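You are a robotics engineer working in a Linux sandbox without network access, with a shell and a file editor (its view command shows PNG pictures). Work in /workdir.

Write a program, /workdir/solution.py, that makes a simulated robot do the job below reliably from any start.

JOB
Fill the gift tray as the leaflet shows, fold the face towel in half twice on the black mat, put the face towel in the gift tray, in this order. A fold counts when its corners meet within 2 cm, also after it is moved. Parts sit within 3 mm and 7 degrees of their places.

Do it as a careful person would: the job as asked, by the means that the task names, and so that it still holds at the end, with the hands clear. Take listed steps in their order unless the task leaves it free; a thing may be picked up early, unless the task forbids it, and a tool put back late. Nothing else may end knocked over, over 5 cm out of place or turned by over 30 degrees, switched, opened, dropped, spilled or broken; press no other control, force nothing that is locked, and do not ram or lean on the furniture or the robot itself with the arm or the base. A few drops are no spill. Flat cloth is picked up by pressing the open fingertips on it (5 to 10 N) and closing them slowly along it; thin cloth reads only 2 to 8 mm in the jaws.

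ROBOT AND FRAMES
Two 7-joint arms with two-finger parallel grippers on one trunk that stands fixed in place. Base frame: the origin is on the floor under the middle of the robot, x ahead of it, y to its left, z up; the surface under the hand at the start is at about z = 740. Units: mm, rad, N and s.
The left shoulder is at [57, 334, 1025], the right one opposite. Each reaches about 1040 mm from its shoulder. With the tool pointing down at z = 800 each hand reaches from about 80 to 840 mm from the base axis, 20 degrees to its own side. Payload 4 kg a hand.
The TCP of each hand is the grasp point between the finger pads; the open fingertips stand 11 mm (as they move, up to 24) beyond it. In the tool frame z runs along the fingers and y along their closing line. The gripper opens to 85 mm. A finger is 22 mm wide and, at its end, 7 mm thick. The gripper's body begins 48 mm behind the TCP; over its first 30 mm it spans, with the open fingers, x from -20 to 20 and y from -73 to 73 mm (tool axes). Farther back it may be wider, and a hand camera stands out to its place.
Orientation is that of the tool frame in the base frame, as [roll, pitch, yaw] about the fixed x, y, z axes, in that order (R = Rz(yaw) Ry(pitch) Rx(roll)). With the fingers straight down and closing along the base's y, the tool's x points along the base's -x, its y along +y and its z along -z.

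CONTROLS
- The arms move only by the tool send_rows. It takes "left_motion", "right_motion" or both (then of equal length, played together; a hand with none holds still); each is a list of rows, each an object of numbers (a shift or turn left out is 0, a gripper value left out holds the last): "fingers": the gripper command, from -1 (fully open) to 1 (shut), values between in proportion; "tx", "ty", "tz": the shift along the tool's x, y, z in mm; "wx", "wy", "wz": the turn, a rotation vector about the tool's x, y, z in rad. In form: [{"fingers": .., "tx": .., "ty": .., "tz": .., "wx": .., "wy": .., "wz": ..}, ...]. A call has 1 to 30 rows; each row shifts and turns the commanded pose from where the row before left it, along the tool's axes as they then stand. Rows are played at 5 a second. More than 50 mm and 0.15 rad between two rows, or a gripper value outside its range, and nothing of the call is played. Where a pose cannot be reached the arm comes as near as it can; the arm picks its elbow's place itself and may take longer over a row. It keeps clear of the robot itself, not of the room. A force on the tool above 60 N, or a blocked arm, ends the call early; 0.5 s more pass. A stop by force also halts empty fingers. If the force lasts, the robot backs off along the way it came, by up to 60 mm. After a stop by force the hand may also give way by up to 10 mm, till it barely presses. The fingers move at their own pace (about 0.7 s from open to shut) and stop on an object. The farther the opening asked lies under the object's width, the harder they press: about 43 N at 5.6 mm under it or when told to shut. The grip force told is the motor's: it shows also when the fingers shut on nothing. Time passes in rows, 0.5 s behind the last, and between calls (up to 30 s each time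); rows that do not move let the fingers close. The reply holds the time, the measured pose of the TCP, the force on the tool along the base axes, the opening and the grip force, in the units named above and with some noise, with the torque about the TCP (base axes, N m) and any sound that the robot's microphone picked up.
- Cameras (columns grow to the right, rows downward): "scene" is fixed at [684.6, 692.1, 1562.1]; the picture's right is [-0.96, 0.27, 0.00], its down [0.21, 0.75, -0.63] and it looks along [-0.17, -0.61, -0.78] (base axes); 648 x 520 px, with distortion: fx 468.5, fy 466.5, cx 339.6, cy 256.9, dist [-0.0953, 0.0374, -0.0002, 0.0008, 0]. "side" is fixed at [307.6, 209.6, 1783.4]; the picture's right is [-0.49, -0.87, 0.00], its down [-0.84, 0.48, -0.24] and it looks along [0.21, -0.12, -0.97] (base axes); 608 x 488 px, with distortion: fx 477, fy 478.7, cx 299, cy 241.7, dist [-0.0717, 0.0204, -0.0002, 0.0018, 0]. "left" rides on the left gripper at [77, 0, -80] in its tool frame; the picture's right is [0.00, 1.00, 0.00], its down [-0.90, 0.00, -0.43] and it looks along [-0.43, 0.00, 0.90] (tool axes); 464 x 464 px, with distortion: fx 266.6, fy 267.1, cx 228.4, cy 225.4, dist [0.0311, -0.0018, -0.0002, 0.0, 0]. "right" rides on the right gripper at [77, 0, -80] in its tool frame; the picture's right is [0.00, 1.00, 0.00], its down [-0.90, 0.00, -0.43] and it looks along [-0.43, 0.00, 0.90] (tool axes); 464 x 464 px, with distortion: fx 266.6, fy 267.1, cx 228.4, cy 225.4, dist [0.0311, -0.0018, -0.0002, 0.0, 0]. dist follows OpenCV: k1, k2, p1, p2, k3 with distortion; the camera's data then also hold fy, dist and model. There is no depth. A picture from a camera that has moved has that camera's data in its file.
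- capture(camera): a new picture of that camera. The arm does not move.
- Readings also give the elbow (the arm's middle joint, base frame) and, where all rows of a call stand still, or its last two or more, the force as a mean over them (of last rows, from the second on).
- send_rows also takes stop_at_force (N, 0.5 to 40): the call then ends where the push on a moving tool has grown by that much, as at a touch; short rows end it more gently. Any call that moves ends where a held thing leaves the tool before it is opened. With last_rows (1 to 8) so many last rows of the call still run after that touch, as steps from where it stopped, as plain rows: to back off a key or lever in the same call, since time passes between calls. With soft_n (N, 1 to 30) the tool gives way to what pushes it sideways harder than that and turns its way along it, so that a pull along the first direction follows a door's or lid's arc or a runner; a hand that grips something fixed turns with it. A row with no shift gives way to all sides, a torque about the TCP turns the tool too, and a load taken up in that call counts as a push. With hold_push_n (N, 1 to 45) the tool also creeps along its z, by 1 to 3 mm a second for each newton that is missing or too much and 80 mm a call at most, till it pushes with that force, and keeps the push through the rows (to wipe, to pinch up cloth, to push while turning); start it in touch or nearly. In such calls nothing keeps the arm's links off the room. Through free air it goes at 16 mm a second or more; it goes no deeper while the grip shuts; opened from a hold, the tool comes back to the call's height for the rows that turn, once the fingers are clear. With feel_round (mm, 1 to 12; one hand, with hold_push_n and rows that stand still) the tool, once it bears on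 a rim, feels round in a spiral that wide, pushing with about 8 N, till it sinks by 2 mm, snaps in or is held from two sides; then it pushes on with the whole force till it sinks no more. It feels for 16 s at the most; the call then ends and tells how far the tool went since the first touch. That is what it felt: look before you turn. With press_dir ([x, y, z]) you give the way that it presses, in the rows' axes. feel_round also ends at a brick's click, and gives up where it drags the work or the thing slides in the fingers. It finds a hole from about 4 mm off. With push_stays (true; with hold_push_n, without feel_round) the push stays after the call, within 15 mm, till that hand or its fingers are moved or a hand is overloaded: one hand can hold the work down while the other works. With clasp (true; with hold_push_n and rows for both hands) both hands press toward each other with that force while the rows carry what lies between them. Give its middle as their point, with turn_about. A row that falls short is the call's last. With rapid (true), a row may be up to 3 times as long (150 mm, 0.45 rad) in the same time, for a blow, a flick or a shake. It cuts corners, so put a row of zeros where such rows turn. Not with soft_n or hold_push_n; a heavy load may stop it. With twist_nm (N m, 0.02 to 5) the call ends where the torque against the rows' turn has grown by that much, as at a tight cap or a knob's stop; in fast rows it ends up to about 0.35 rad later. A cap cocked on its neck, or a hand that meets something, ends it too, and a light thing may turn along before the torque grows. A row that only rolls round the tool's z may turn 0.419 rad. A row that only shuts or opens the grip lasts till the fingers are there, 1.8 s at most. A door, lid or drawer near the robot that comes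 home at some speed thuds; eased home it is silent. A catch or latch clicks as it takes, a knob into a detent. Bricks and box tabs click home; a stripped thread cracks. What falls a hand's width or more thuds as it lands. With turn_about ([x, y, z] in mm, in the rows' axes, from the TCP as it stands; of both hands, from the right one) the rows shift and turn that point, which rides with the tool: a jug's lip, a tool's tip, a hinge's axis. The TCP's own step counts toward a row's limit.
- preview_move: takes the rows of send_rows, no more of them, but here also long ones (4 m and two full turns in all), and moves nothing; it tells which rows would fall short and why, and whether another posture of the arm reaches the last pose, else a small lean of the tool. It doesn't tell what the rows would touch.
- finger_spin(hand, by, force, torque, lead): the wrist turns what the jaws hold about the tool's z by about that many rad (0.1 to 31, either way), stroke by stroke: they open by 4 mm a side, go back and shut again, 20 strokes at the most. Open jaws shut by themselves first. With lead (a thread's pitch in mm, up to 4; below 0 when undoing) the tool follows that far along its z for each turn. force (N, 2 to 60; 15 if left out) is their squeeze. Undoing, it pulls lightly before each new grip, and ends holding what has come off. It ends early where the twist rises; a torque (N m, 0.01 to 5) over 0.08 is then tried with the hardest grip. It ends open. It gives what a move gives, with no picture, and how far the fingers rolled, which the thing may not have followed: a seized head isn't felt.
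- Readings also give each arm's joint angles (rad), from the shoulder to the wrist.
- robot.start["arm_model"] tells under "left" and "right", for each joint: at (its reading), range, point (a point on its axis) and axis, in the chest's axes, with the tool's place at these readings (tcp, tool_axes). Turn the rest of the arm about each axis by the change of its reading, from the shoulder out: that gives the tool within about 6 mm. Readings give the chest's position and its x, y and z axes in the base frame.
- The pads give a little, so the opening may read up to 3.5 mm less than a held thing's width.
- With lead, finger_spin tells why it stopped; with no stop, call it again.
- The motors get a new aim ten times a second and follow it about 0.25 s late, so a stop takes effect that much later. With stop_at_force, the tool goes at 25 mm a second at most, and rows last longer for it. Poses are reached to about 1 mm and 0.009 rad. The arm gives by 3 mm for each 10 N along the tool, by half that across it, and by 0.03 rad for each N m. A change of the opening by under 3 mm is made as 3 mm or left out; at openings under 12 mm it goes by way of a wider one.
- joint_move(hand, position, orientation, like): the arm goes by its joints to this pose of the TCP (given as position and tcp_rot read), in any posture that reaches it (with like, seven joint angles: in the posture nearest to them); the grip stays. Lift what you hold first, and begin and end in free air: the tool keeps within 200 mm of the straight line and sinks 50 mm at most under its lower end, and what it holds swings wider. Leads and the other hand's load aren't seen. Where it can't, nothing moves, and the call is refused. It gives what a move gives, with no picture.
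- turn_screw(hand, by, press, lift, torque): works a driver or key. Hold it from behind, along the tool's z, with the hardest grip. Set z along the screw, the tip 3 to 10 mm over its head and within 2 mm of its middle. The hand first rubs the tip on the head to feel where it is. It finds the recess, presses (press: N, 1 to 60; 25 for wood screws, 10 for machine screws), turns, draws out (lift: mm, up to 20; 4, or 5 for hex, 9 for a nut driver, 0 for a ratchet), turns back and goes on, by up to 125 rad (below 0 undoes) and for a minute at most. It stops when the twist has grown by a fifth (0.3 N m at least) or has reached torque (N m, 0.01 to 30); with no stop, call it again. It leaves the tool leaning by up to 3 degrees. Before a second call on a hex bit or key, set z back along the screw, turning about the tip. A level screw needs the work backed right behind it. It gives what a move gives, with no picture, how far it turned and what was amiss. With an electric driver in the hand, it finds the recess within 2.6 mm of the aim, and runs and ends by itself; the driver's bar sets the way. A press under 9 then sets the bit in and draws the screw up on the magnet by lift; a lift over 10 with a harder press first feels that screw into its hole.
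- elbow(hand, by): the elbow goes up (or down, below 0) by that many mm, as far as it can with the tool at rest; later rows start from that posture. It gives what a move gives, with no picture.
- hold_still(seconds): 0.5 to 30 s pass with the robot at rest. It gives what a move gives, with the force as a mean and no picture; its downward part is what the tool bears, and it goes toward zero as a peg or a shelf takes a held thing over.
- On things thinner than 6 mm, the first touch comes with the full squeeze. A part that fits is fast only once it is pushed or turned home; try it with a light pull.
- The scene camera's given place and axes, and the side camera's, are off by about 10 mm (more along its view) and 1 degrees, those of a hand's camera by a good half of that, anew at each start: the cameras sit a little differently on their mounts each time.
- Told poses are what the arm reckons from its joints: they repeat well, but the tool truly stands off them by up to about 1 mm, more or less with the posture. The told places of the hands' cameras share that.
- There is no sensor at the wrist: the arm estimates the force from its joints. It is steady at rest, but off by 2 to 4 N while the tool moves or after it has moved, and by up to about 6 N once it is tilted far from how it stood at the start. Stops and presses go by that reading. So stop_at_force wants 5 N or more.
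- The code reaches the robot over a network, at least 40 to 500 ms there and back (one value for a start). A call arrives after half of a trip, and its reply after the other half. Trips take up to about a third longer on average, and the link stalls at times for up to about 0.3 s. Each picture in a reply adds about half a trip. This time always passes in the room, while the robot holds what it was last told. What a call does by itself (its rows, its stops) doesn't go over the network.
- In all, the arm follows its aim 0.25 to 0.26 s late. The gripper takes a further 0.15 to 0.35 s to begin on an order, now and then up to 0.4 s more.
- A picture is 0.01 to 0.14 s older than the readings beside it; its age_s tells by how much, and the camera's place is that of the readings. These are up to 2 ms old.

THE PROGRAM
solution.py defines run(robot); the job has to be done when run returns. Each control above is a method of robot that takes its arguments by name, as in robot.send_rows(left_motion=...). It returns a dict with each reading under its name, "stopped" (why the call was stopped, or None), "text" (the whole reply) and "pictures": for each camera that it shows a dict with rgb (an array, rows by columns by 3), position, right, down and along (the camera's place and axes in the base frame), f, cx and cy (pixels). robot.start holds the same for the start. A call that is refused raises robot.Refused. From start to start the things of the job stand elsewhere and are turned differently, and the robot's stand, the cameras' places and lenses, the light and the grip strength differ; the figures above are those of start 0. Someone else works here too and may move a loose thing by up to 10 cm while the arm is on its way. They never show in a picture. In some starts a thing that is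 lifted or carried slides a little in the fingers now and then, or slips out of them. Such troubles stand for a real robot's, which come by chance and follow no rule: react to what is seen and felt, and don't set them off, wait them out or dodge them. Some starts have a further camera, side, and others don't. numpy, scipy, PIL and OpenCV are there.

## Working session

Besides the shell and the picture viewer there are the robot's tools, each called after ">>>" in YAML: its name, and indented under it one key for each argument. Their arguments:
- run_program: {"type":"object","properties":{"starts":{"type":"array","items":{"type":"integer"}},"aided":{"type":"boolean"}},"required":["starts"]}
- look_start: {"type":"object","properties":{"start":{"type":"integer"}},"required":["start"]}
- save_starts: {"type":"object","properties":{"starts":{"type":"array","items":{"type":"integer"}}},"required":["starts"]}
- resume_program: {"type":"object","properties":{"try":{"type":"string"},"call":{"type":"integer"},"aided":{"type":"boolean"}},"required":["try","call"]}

Start 0 reads:
t: 0.0
left_position: [463.6, 283.6, 1020.7]
left_tcp_rot: [3.141, 0.0, 3.14]
left_ft_force: [0.0, 0.0, 0.0]
left_torque: [0.0, 0.0, 0.0]
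left_grip_width: 85.1
left_grip_force: 0.0
left_joint angles: [-0.675, 0.529, -1.229, 1.611, 0.508, 1.365, 2.525]
left_elbow: [215.0, 466.9, 1391.1]
right_position: [453.4, -76.3, 1082.4]
right_tcp_rot: [3.142, 0.0, -3.141]
right_ft_force: [0.0, 0.0, 0.0]
right_torque: [0.0, 0.0, 0.0]
right_grip_width: 85.1
right_grip_force: 0.0
right_joint angles: [0.403, 0.393, -0.264, 1.265, 0.099, 1.497, 2.487]
right_elbow: [209.1, -273.1, 1413.9]
chest position: [-0.1, 0.1, 1024.8]
chest axes: [[1.0, 0.0, 0.0], [0.0, 1.0, 0.0], [0.0, 0.0, 1.0]]
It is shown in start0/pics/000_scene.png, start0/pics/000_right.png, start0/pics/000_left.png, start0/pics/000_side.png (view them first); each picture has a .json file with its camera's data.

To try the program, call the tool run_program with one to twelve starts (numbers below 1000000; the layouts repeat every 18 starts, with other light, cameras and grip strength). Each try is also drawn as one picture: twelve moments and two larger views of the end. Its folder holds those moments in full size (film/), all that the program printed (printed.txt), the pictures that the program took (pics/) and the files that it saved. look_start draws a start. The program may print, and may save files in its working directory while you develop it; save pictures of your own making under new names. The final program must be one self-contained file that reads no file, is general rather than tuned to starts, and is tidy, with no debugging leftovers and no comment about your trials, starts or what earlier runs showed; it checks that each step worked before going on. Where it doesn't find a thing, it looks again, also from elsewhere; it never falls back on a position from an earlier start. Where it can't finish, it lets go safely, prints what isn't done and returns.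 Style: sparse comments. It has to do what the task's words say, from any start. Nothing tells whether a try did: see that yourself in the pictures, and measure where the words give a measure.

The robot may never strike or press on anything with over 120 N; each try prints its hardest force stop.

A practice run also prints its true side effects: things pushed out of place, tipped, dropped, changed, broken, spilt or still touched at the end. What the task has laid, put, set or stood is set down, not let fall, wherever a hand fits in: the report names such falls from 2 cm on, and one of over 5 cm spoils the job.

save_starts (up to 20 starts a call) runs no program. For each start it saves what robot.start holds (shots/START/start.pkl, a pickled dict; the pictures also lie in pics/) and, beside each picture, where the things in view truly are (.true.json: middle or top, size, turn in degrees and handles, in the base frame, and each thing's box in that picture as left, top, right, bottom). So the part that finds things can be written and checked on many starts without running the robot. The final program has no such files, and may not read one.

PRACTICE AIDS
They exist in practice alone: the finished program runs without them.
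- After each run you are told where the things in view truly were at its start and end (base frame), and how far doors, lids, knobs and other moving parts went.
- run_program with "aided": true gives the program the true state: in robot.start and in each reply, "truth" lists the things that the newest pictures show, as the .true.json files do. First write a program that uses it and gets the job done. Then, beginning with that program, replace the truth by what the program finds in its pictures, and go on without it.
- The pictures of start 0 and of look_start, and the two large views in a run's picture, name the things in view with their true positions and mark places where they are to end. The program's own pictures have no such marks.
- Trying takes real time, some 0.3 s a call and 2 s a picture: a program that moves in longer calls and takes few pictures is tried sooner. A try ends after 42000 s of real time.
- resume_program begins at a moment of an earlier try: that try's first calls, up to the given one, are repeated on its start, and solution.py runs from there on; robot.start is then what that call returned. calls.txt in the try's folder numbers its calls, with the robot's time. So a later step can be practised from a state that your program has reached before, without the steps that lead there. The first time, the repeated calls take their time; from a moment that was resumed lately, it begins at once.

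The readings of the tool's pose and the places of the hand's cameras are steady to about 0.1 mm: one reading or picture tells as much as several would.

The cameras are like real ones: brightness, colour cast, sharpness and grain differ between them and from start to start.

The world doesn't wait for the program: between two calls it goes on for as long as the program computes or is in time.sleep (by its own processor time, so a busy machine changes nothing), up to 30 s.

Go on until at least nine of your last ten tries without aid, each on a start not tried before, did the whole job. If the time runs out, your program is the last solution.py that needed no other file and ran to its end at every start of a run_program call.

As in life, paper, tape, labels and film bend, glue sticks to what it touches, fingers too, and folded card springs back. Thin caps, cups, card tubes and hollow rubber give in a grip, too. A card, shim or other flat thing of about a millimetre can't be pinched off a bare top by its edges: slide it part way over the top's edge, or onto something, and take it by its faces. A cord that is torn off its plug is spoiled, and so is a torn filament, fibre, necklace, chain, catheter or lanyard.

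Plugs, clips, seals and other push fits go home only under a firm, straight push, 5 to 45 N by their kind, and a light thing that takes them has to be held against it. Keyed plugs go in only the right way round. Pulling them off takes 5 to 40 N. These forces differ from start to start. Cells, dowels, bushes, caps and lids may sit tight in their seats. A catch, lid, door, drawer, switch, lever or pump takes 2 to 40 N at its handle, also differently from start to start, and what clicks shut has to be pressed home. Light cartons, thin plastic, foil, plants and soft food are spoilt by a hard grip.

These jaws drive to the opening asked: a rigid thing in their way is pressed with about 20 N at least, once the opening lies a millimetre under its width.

```bash
cd /workdir && ls -laR . | head -50 && cat start0/pics/*.json; nproc; free -g; python3 -c "import cv2, scipy, numpy, sys; print(cv2.__version__, scipy.__version__, numpy.__version__, sys.version)"
```

```text
.:
total 16
drwxr-xr-x  4 agent agent 4096 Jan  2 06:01 .
drwxr-xr-x 22 root  root  4096 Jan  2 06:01 ..
drwxr-xr-x  2 agent agent 4096 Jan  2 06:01 pics
drwxr-xr-x  3 agent agent 4096 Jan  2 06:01 start0

./pics:
total 8
drwxr-xr-x 2 agent agent 4096 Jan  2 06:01 .
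drwxr-xr-x 4 agent agent 4096 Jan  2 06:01 ..

./start0:
total 12
drwxr-xr-x 3 agent agent 4096 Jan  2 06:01 .
drwxr-xr-x 4 agent agent 4096 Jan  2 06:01 ..
drwxr-xr-x 2 agent agent 4096 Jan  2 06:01 pics

./start0/pics:
total 1464
drwxr-xr-x 2 agent agent   4096 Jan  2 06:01 .
drwxr-xr-x 3 agent agent   4096 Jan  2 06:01 ..
-rw-r--r-- 1 agent agent    271 Jan  1  1970 000_left.json
-rw-r--r-- 1 agent agent 259639 Jan  1  1970 000_left.png
-rw-r--r-- 1 agent agent    267 Jan  1  1970 000_right.json
-rw-r--r-- 1 agent agent 308549 Jan  1  1970 000_right.png
-rw-r--r-- 1 agent agent    274 Jan  1  1970 000_scene.json
-rw-r--r-- 1 agent agent 423043 Jan  1  1970 000_scene.png
-rw-r--r-- 1 agent agent    276 Jan  1  1970 000_side.json
-rw-r--r-- 1 agent agent 471376 Jan  1  1970 000_side.png
{"position": [387.4, 284.0, 1100.6], "right": [0.0024, 1.0, -0.0009], "down": [0.9023, -0.0017, 0.4311], "along": [0.4311, -0.0018, -0.9023], "f": 266.6, "cx": 228.4, "cy": 225.4, "fy": 267.1, "dist": [0.0311, -0.0018, -0.0002, 0.0, 0], "model": "radial", "age_s": 0.092}{"position": [376.4, -76.3, 1163.5], "right": [0.0005, 1.0, -0.0011], "down": [0.9024, 0.0, 0.4309], "along": [0.4309, -0.0012, -0.9024], "f": 266.6, "cx": 228.4, "cy": 225.4, "fy": 267.1, "dist": [0.0311, -0.0018, -0.0002, 0.0, 0], "model": "radial", "age_s": 0.105}{"position": [684.6, 692.1, 1562.1], "right": [-0.9639, 0.2662, 0.0], "down": [0.2068, 0.7489, -0.6295], "along": [-0.1676, -0.6068, -0.777], "f": 468.5, "cx": 339.6, "cy": 256.9, "fy": 466.5, "dist": [-0.0953, 0.0374, -0.0002, 0.0008, 0], "model": "radial", "age_s": 0.107}{"position": [307.6, 209.6, 1783.4], "right": [-0.4926, -0.8703, 0.0], "down": [-0.8446, 0.4781, -0.2411], "along": [0.2098, -0.1188, -0.9705], "f": 477.0, "cx": 299.0, "cy": 241.7, "fy": 478.7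, "dist": [-0.0717, 0.0204, -0.0002, 0.0018, 0], "model": "radial", "age_s": 0.103}2
               total        used        free      shared  buff/cache   available
Mem:               3           0           3           0           0           3
Swap:              0           0           0
4.12.0 1.16.1 2.3.5 3.13.15 (main, Aug  5 2026, 12:25:43) [GCC 15.3.0]
```

View /workdir/start0/pics/000_scene.png

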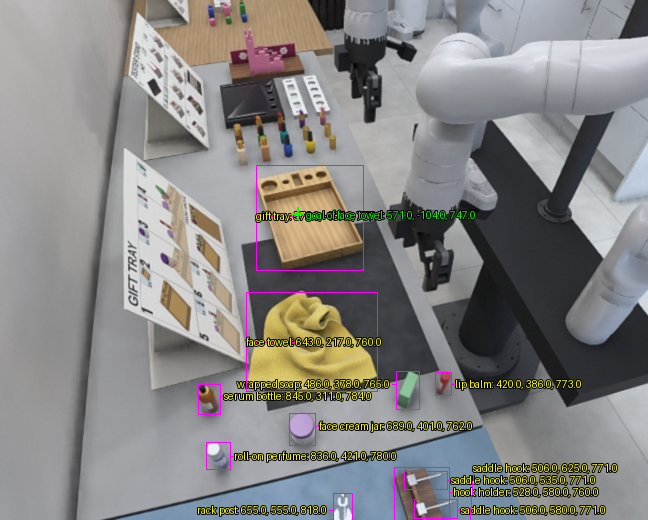

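View /workdir/start0/pics/000_right.png

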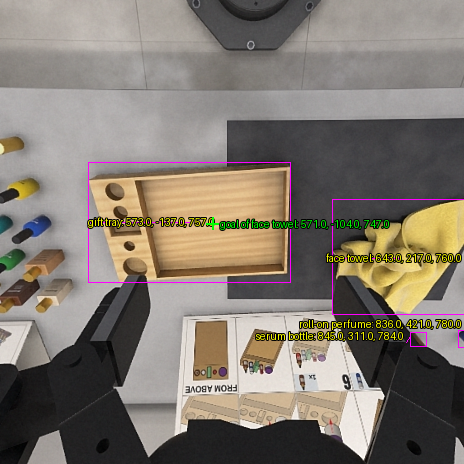

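View /workdir/start0/pics/000_left.png

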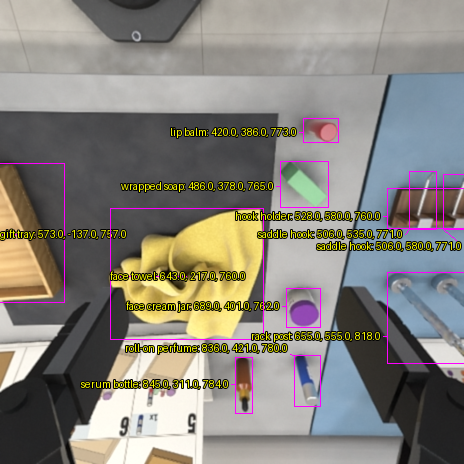

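View /workdir/start0/pics/000_side.png

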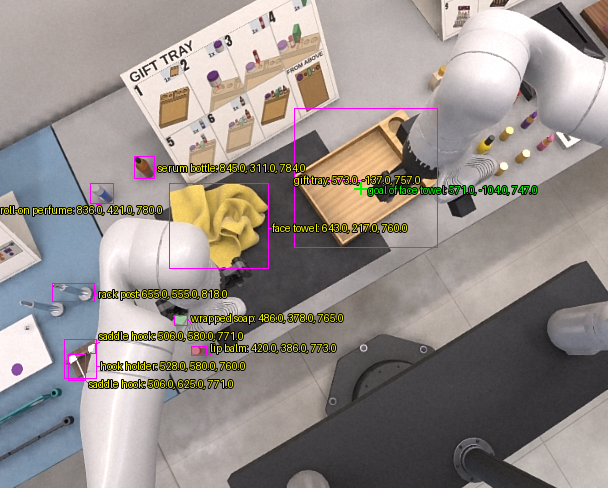

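>>> save_starts:
  starts: [0,1,2,3,4,5,6,7,8,9,10,11,12,13,14,15,16,17]

```text
shots/0: start.pkl, pics/000_scene.true.json, pics/000_right.true.json, pics/000_left.true.json, pics/000_side.true.json
shots/1: start.pkl, pics/000_scene.true.json, pics/000_right.true.json, pics/000_left.true.json, pics/000_side.true.json
shots/2: start.pkl, pics/000_scene.true.json, pics/000_right.true.json, pics/000_left.true.json, pics/000_side.true.json
shots/3: start.pkl, pics/000_scene.true.json, pics/000_right.true.json, pics/000_left.true.json, pics/000_side.true.json
shots/4: start.pkl, pics/000_scene.true.json, pics/000_right.true.json, pics/000_left.true.json, pics/000_side.true.json
shots/5: start.pkl, pics/000_scene.true.json, pics/000_right.true.json, pics/000_left.true.json, pics/000_side.true.json
shots/6: start.pkl, pics/000_scene.true.json, pics/000_right.true.json, pics/000_left.true.json, pics/000_side.true.json
shots/7: start.pkl, pics/000_scene.true.json, pics/000_right.true.json, pics/000_left.true.json, pics/000_side.true.json
shots/8: start.pkl, pics/000_scene.true.json, pics/000_right.true.json, pics/000_left.true.json, pics/000_side.true.json
shots/9: start.pkl, pics/000_scene.true.json, pics/000_right.true.json, pics/000_left.true.json, pics/000_side.true.json
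shots/10: start.pkl, pics/000_scene.true.json, pics/000_right.true.json, pics/000_left.true.json, pics/000_side.true.json
shots/11: start.pkl, pics/000_scene.true.json, pics/000_right.true.json, pics/000_left.true.json, pics/000_side.true.json
shots/12: start.pkl, pics/000_scene.true.json, pics/000_right.true.json, pics/000_left.true.json, pics/000_side.true.json
shots/13: start.pkl, pics/000_scene.true.json, pics/000_right.true.json, pics/000_left.true.json, pics/000_side.true.json
shots/14: start.pkl, pics/000_scene.true.json, pics/000_right.true.json, pics/000_left.true.json, pics/000_side.true.json
shots/15: start.pkl, pics/000_scene.true.json, pics/000_right.true.json, pics/000_left.true.json, pics/000_side.true.json
shots/16: start.pkl, pics/000_scene.true.json, pics/000_right.true.json, pics/000_left.true.json, pics/000_side.true.json
shots/17: start.pkl, pics/000_scene.true.json, pics/000_right.true.json, pics/000_left.true.json, pics/000_side.true.json
```

```bash
cd /workdir && ls -la shots/0 shots/0/pics && for f in shots/0/pics/*.true.json; do echo $f; cat $f; echo; done; python3 -c "
import pickle
d=pickle.load(open('shots/0/start.pkl','rb'))
for k,v in d.items():
    if k=='pictures':
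        for c,p in v.items(): print(c,{a:(b.shape if a=='rgb' else b) for a,b in p.items()})
    else: print(k,repr(v))
"
```

```text
shots/0:
total 3136
drwxr-xr-x  3 agent agent    4096 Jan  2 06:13 .
drwxr-xr-x 20 agent agent    4096 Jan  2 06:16 ..
drwxr-xr-x  2 agent agent    4096 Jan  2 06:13 pics
-rw-r--r--  1 agent agent 3198198 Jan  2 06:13 start.pkl

shots/0/pics:
total 1472
drwxr-xr-x 2 agent agent   4096 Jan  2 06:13 .
drwxr-xr-x 3 agent agent   4096 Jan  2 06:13 ..
-rw-r--r-- 1 agent agent    271 Jan  1  1970 000_left.json
-rw-r--r-- 1 agent agent 251434 Jan  1  1970 000_left.png
-rw-r--r-- 1 agent agent   2388 Jan  1  1970 000_left.true.json
-rw-r--r-- 1 agent agent    267 Jan  1  1970 000_right.json
-rw-r--r-- 1 agent agent 318297 Jan  1  1970 000_right.png
-rw-r--r-- 1 agent agent   2185 Jan  1  1970 000_right.true.json
-rw-r--r-- 1 agent agent    274 Jan  1  1970 000_scene.json
-rw-r--r-- 1 agent agent 417039 Jan  1  1970 000_scene.png
-rw-r--r-- 1 agent agent   2418 Jan  1  1970 000_scene.true.json
-rw-r--r-- 1 agent agent    276 Jan  1  1970 000_side.json
-rw-r--r-- 1 agent agent 472866 Jan  1  1970 000_side.png
-rw-r--r-- 1 agent agent   2351 Jan  1  1970 000_side.true.json
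shots/0/pics/000_left.true.json
{"time_s": 0.0, "things": [{"name": "gift tray", "centre": [573.0, -137.0, 757.0], "size": [192.0, 306.0, 30.0], "yaw": -176.0, "tilt": 1, "foot_top_z": [740.0, 773.0], "box": [-12, 163, 64, 302]}, {"name": "face cream jar", "centre": [689.0, 401.0, 762.0], "size": [43.0, 43.0, 44.0], "yaw": -8.0, "tilt": 0, "foot_top_z": [740.0, 784.0], "box": [286, 288, 320, 327]}, {"name": "serum bottle", "centre": [845.0, 311.0, 784.0], "size": [28.0, 28.0, 88.0], "yaw": 141.0, "tilt": 0, "foot_top_z": [740.0, 828.0], "box": [235, 357, 252, 413]}, {"name": "wrapped soap", "centre": [486.0, 378.0, 765.0], "size": [20.0, 50.0, 50.0], "yaw": -40.0, "tilt": 0, "foot_top_z": [740.0, 790.0], "box": [280, 161, 328, 207]}, {"name": "lip balm", "centre": [420.0, 386.0, 773.0], "size": [18.0, 18.0, 67.0], "yaw": 75.0, "tilt": 0, "foot_top_z": [740.0, 807.0], "box": [303, 118, 338, 142]}, {"name": "roll-on perfume", "centre": [836.0, 421.0, 780.0], "size": [22.0, 22.0, 80.0], "yaw": -174.0, "tilt": 0, "foot_top_z": [740.0, 820.0], "box": [294, 355, 320, 406]}, {"name": "face towel", "centre": [643.0, 217.0, 760.0], "corners": [[575.0, 163.0, 745.0], [678.0, 120.0, 761.0], [777.0, 289.0, 743.0], [529.0, 328.0, 745.0]], "top_z": 814.0, "own_corners": [[579.0, 207.0, 745.0], [629.0, 109.0, 747.0], [777.0, 289.0, 743.0], [529.0, 328.0, 745.0]], "lies_open": 0.41, "box": [110, 208, 263, 339]}, {"name": "black mat", "top": [575.0, 130.0, 742.0], "size": [430.0, 340.0], "yaw": 90.0}, {"name": "gift tray", "top": [571.0, -104.0, 747.0], "size": [178.0, 226.0], "yaw": 4.0}, {"name": "saddle hook", "centre": [506.0, 535.0, 771.0], "size": [16.0, 71.0, 22.0], "yaw": -90.0, "tilt": 3, "foot_top_z": [758.0, 783.0], "box": [409, 171, 436, 229]}, {"name": "saddle hook", "centre":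 [506.0, 580.0, 771.0], "size": [16.0, 71.0, 22.0], "yaw": -90.0, "tilt": 3, "foot_top_z": [758.0, 783.0], "box": [443, 174, 469, 229]}, {"name": "rack post", "centre": [655.0, 555.0, 818.0], "size": [30.0, 30.0, 157.0], "yaw": 90.0, "tilt": 0, "foot_top_z": [740.0, 897.0], "box": [387, 272, 470, 363]}, {"name": "hook holder", "centre": [528.0, 580.0, 760.0], "size": [130.0, 55.0, 40.0], "yaw": -90.0, "tilt": 0, "foot_top_z": [740.0, 780.0], "box": [387, 188, 469, 228]}, {"name": "saddle hook", "centre": [506.0, 625.0, 771.0], "size": [16.0, 71.0, 22.0], "yaw": -90.0, "tilt": 3, "foot_top_z": [758.0, 783.0]}]}
shots/0/pics/000_right.true.json
{"time_s": 0.0, "things": [{"name": "gift tray", "centre": [573.0, -137.0, 757.0], "size": [192.0, 306.0, 30.0], "yaw": -176.0, "tilt": 1, "foot_top_z": [740.0, 773.0], "box": [88, 162, 290, 282]}, {"name": "face cream jar", "centre": [689.0, 401.0, 762.0], "size": [43.0, 43.0, 44.0], "yaw": -8.0, "tilt": 0, "foot_top_z": [740.0, 784.0]}, {"name": "serum bottle", "centre": [845.0, 311.0, 784.0], "size": [28.0, 28.0, 88.0], "yaw": 141.0, "tilt": 0, "foot_top_z": [740.0, 828.0], "box": [410, 332, 426, 346]}, {"name": "wrapped soap", "centre": [486.0, 378.0, 765.0], "size": [20.0, 50.0, 50.0], "yaw": -40.0, "tilt": 0, "foot_top_z": [740.0, 790.0]}, {"name": "lip balm", "centre": [420.0, 386.0, 773.0], "size": [18.0, 18.0, 67.0], "yaw": 75.0, "tilt": 0, "foot_top_z": [740.0, 807.0]}, {"name": "roll-on perfume", "centre": [836.0, 421.0, 780.0], "size": [22.0, 22.0, 80.0], "yaw": -174.0, "tilt": 0, "foot_top_z": [740.0, 820.0], "box": [458, 330, 470, 347]}, {"name": "face towel", "centre": [643.0, 217.0, 760.0], "corners": [[575.0, 163.0, 745.0], [678.0, 120.0, 761.0], [777.0, 289.0, 743.0], [529.0, 328.0, 745.0]], "top_z": 814.0, "own_corners":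 [[579.0, 207.0, 745.0], [629.0, 109.0, 747.0], [777.0, 289.0, 743.0], [529.0, 328.0, 745.0]], "lies_open": 0.41, "box": [332, 199, 469, 314]}, {"name": "black mat", "top": [575.0, 130.0, 742.0], "size": [430.0, 340.0], "yaw": 90.0}, {"name": "gift tray", "top": [571.0, -104.0, 747.0], "size": [178.0, 226.0], "yaw": 4.0}, {"name": "saddle hook", "centre": [506.0, 535.0, 771.0], "size": [16.0, 71.0, 22.0], "yaw": -90.0, "tilt": 3, "foot_top_z": [758.0, 783.0]}, {"name": "saddle hook", "centre": [506.0, 580.0, 771.0], "size": [16.0, 71.0, 22.0], "yaw": -90.0, "tilt": 3, "foot_top_z": [758.0, 783.0]}, {"name": "rack post", "centre": [655.0, 555.0, 818.0], "size": [30.0, 30.0, 157.0], "yaw": 90.0, "tilt": 0, "foot_top_z": [740.0, 897.0]}, {"name": "hook holder", "centre": [528.0, 580.0, 760.0], "size": [130.0, 55.0, 40.0], "yaw": -90.0, "tilt": 0, "foot_top_z": [740.0, 780.0]}, {"name": "saddle hook", "centre": [506.0, 625.0, 771.0], "size": [16.0, 71.0, 22.0], "yaw": -90.0, "tilt": 3, "foot_top_z": [758.0, 783.0]}]}
shots/0/pics/000_scene.true.json
{"time_s": 0.0, "things": [{"name": "gift tray", "centre": [573.0, -137.0, 757.0], "size": [192.0, 306.0, 30.0], "yaw": -176.0, "tilt": 1, "foot_top_z": [740.0, 773.0], "box": [256, 165, 363, 270]}, {"name": "face cream jar", "centre": [689.0, 401.0, 762.0], "size": [43.0, 43.0, 44.0], "yaw": -8.0, "tilt": 0, "foot_top_z": [740.0, 784.0], "box": [289, 413, 315, 445]}, {"name": "serum bottle", "centre": [845.0, 311.0, 784.0], "size": [28.0, 28.0, 88.0], "yaw": 141.0, "tilt": 0, "foot_top_z": [740.0, 828.0], "box": [198, 384, 220, 414]}, {"name": "wrapped soap", "centre": [486.0, 378.0, 765.0], "size": [20.0, 50.0, 50.0], "yaw": -40.0, "tilt": 0, "foot_top_z": [740.0, 790.0], "box": [396, 371, 419, 409]}, {"name": "lip balm", "centre":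 [420.0, 386.0, 773.0], "size": [18.0, 18.0, 67.0], "yaw": 75.0, "tilt": 0, "foot_top_z": [740.0, 807.0], "box": [435, 372, 451, 395]}, {"name": "roll-on perfume", "centre": [836.0, 421.0, 780.0], "size": [22.0, 22.0, 80.0], "yaw": -174.0, "tilt": 0, "foot_top_z": [740.0, 820.0], "box": [206, 442, 230, 469]}, {"name": "face towel", "centre": [643.0, 217.0, 760.0], "corners": [[575.0, 163.0, 745.0], [678.0, 120.0, 761.0], [777.0, 289.0, 743.0], [529.0, 328.0, 745.0]], "top_z": 814.0, "own_corners": [[579.0, 207.0, 745.0], [629.0, 109.0, 747.0], [777.0, 289.0, 743.0], [529.0, 328.0, 745.0]], "lies_open": 0.41, "box": [246, 292, 377, 391]}, {"name": "black mat", "top": [575.0, 130.0, 742.0], "size": [430.0, 340.0], "yaw": 90.0}, {"name": "gift tray", "top": [571.0, -104.0, 747.0], "size": [178.0, 226.0], "yaw": 4.0}, {"name": "saddle hook", "centre": [506.0, 535.0, 771.0], "size": [16.0, 71.0, 22.0], "yaw": -90.0, "tilt": 3, "foot_top_z": [758.0, 783.0], "box": [404, 471, 447, 489]}, {"name": "saddle hook", "centre": [506.0, 580.0, 771.0], "size": [16.0, 71.0, 22.0], "yaw": -90.0, "tilt": 3, "foot_top_z": [758.0, 783.0], "box": [414, 499, 457, 518]}, {"name": "rack post", "centre": [655.0, 555.0, 818.0], "size": [30.0, 30.0, 157.0], "yaw": 90.0, "tilt": 0, "foot_top_z": [740.0, 897.0], "box": [333, 493, 352, 528]}, {"name": "hook holder", "centre": [528.0, 580.0, 760.0], "size": [130.0, 55.0, 40.0], "yaw": -90.0, "tilt": 0, "foot_top_z": [740.0, 780.0], "box": [394, 467, 449, 537]}, {"name": "saddle hook", "centre": [506.0, 625.0, 771.0], "size": [16.0, 71.0, 22.0], "yaw": -90.0, "tilt": 3, "foot_top_z": [758.0, 783.0], "box": [425, 528, 469, 536]}]}
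shots/0/pics/000_side.true.json
{"time_s": 0.0, "things": [{"name": "gift tray", "centre": [573.0, -137.0, 757.0], "size": [192.0, 306.0, 30.0], "yaw": -176.0, "tilt": 1, "foot_top_z": [740.0, 773.0], "box": [294, 108, 437, 247]}, {"name": "face cream jar", "centre": [689.0, 401.0, 762.0], "size": [43.0, 43.0, 44.0], "yaw": -8.0, "tilt": 0, "foot_top_z": [740.0, 784.0]}, {"name": "serum bottle", "centre": [845.0, 311.0, 784.0], "size": [28.0, 28.0, 88.0], "yaw": 141.0, "tilt": 0, "foot_top_z": [740.0, 828.0], "box": [134, 156, 154, 178]}, {"name": "wrapped soap", "centre": [486.0, 378.0, 765.0], "size": [20.0, 50.0, 50.0], "yaw": -40.0, "tilt": 0, "foot_top_z": [740.0, 790.0], "box": [174, 315, 187, 325]}, {"name": "lip balm", "centre": [420.0, 386.0, 773.0], "size": [18.0, 18.0, 67.0], "yaw": 75.0, "tilt": 0, "foot_top_z": [740.0, 807.0], "box": [191, 346, 206, 355]}, {"name": "roll-on perfume", "centre": [836.0, 421.0, 780.0], "size": [22.0, 22.0, 80.0], "yaw": -174.0, "tilt": 0, "foot_top_z": [740.0, 820.0], "box": [90, 183, 113, 203]}, {"name": "face towel", "centre": [643.0, 217.0, 760.0], "corners": [[575.0, 163.0, 745.0], [678.0, 120.0, 761.0], [777.0, 289.0, 743.0], [529.0, 328.0, 745.0]], "top_z": 814.0, "own_corners": [[579.0, 207.0, 745.0], [629.0, 109.0, 747.0], [777.0, 289.0, 743.0], [529.0, 328.0, 745.0]], "lies_open": 0.41, "box": [169, 183, 268, 268]}, {"name": "black mat", "top": [575.0, 130.0, 742.0], "size": [430.0, 340.0], "yaw": 90.0}, {"name": "gift tray", "top": [571.0, -104.0, 747.0], "size": [178.0, 226.0], "yaw": 4.0}, {"name": "saddle hook", "centre": [506.0, 535.0, 771.0], "size": [16.0, 71.0, 22.0], "yaw": -90.0, "tilt": 3, "foot_top_z": [758.0, 783.0]}, {"name": "saddle hook", "centre": [506.0, 580.0, 771.0], "size": [16.0, 71.0, 22.0], "yaw":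 -90.0, "tilt": 3, "foot_top_z": [758.0, 783.0], "box": [87, 343, 95, 353]}, {"name": "rack post", "centre": [655.0, 555.0, 818.0], "size": [30.0, 30.0, 157.0], "yaw": 90.0, "tilt": 0, "foot_top_z": [740.0, 897.0], "box": [52, 283, 94, 301]}, {"name": "hook holder", "centre": [528.0, 580.0, 760.0], "size": [130.0, 55.0, 40.0], "yaw": -90.0, "tilt": 0, "foot_top_z": [740.0, 780.0], "box": [64, 339, 96, 378]}, {"name": "saddle hook", "centre": [506.0, 625.0, 771.0], "size": [16.0, 71.0, 22.0], "yaw": -90.0, "tilt": 3, "foot_top_z": [758.0, 783.0], "box": [68, 354, 85, 380]}]}
stopped None
text 't: 0.0\nleft_position: [463.6, 283.6, 1020.7]\nleft_tcp_rot: [3.141, 0.0, 3.14]\nleft_ft_force: [0.0, 0.0, 0.0]\nleft_torque: [0.0, 0.0, 0.0]\nleft_grip_width: 85.1\nleft_grip_force: 0.0\nleft_joint angles: [-0.675, 0.529, -1.229, 1.611, 0.508, 1.365, 2.525]\nleft_elbow: [215.0, 466.9, 1391.1]\nright_position: [453.4, -76.3, 1082.4]\nright_tcp_rot: [3.142, 0.0, -3.141]\nright_ft_force: [0.0, 0.0, 0.0]\nright_torque: [0.0, 0.0, 0.0]\nright_grip_width: 85.1\nright_grip_force: 0.0\nright_joint angles: [0.403, 0.393, -0.264, 1.265, 0.099, 1.497, 2.487]\nright_elbow: [209.1, -273.1, 1413.9]\nchest position: [-0.1, 0.1, 1024.8]\nchest axes: [[1.0, 0.0, 0.0], [0.0, 1.0, 0.0], [0.0, 0.0, 1.0]]'
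t 0.0
left_position [463.6, 283.6, 1020.7]
left_tcp_rot [3.141, 0.0, 3.14]
left_ft_force [0.0, 0.0, 0.0]
left_torque [0.0, 0.0, 0.0]
left_grip_width 85.1
left_grip_force 0.0
left_joint angles [-0.675, 0.529, -1.229, 1.611, 0.508, 1.365, 2.525]
left_elbow [215.0, 466.9, 1391.1]
right_position [453.4, -76.3, 1082.4]
right_tcp_rot [3.142, 0.0, -3.141]
right_ft_force [0.0, 0.0, 0.0]
right_torque [0.0, 0.0, 0.0]
right_grip_width 85.1
right_grip_force 0.0
right_joint angles [0.403, 0.393, -0.264, 1.265, 0.099, 1.497, 2.487]
right_elbow [209.1, -273.1, 1413.9]
chest position [-0.1, 0.1, 1024.8]
chest axes [[1.0, 0.0, 0.0], [0.0, 1.0, 0.0], [0.0, 0.0, 1.0]]
scene {'position': array([ 684.6,  692.1, 1562.1]), 'right': array([-0.9639,  0.2662,  0.    ]), 'down': array([ 0.2068,  0.7489, -0.6295]), 'along': array([-0.1676, -0.6068, -0.777 ]), 'f': 468.5, 'cx': 339.6, 'cy': 256.9, 'fy': 466.5, 'dist': array([-0.0953,  0.0374, -0.0002,  0.0008,  0.    ]), 'model': 'radial', 'age_s': 0.107, 'rgb': (520, 648, 3)}
right {'position': array([ 376.4,  -76.3, 1163.5]), 'right': array([ 5.0e-04,  1.0e+00, -1.1e-03]), 'down': array([0.9024, 0.    , 0.4309]), 'along': array([ 0.4309, -0.0012, -0.9024]), 'f': 266.6, 'cx': 228.4, 'cy': 225.4, 'fy': 267.1, 'dist': array([ 0.0311, -0.0018, -0.0002,  0.    ,  0.    ]), 'model': 'radial', 'age_s': 0.105, 'rgb': (464, 464, 3)}
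left {'position': array([ 387.4,  284. , 1100.6]), 'right': array([ 2.4e-03,  1.0e+00, -9.0e-04]), 'down': array([ 0.9023, -0.0017,  0.4311]), 'along': array([ 0.4311, -0.0018, -0.9023]), 'f': 266.6, 'cx': 228.4, 'cy': 225.4, 'fy': 267.1, 'dist': array([ 0.0311, -0.0018, -0.0002,  0.    ,  0.    ]), 'model': 'radial', 'age_s': 0.092, 'rgb': (464, 464, 3)}
side {'position': array([ 307.6,  209.6, 1783.4]), 'right': array([-0.4926, -0.8703,  0.    ]), 'down': array([-0.8446,  0.4781, -0.2411]), 'along': array([ 0.2098, -0.1188, -0.9705]), 'f': 477.0, 'cx': 299.0, 'cy': 241.7, 'fy': 478.7, 'dist': array([-0.0717,  0.0204, -0.0002,  0.0018,  0.    ]), 'model': 'radial', 'age_s': 0.103, 'rgb': (488, 608, 3)}
arm_model {'left': {'at': [-0.67509, 0.52814, -1.22836, 1.61129, 0.50719, 1.36485, 2.52636], 'range': [[-3.05433, 3.05433], [-2.19911, 2.19911], [-3.05433, 3.05433], [0.03491, 2.53073], [-3.05433, 3.05433], [-2.04204, 2.04204], [-3.05433, 3.05433]], 'point': [[60.0, 330.0, -128.4], [56.6, 334.2, 0.0], [135.4, 405.4, 181.7], [215.5, 466.8, 366.4], [379.2, 343.8, 326.9], [463.7, 283.7, 305.3], [463.7, 283.6, 137.8]], 'axis': [[0.0, 0.0, -1.0], [-0.625, 0.7807, 0.0], [0.3934, 0.315, 0.8637], [0.4252, 0.7706, -0.4747], [0.7985, -0.5663, -0.2041], [0.5787, 0.8156, 0.001], [0.0008, 0.0006, -1.0]], 'slides': [False, False, False, False, False, False, False], 'tcp': [463.8, 283.7, -4.2], 'tool_axes': [[-1.0, 0.0019, -0.0008], [0.0019, 1.0, 0.0006], [0.0008, 0.0006, -1.0]]}, 'right': {'at': [0.40265, 0.392, -0.26372, 1.26484, 0.10001, 1.49679, 2.48692], 'range': [[-3.05433, 3.05433], [-2.19911, 2.19911], [-3.05433, 3.05433], [0.03491, 2.53073], [-3.05433, 3.05433], [-2.04204, 2.04204], [-3.05433, 3.05433]], 'point': [[60.0, -330.0, -128.4], [62.1, -334.9, 0.0], [138.5, -309.3, 194.4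], [208.7, -272.8, 389.5], [369.7, -141.2, 374.8], [453.4, -76.7, 367.1], [453.4, -76.5, 199.6]], 'axis': [[0.0, 0.0, 1.0], [-0.3918, 0.92, 0.0], [-0.3514, -0.1497, -0.9242], [-0.6, 0.7938, 0.0996], [-0.7912, -0.6072, 0.0733], [-0.6088, 0.7933, 0.0001], [-0.0004, -0.0004, 1.0]], 'slides': [False, False, False, False, False, False, False], 'tcp': [453.5, -76.4, 57.6], 'tool_axes': [[-1.0, 0.0, -0.0004], [0.0, 1.0, 0.0004], [0.0004, 0.0004, -1.0]]}}
```

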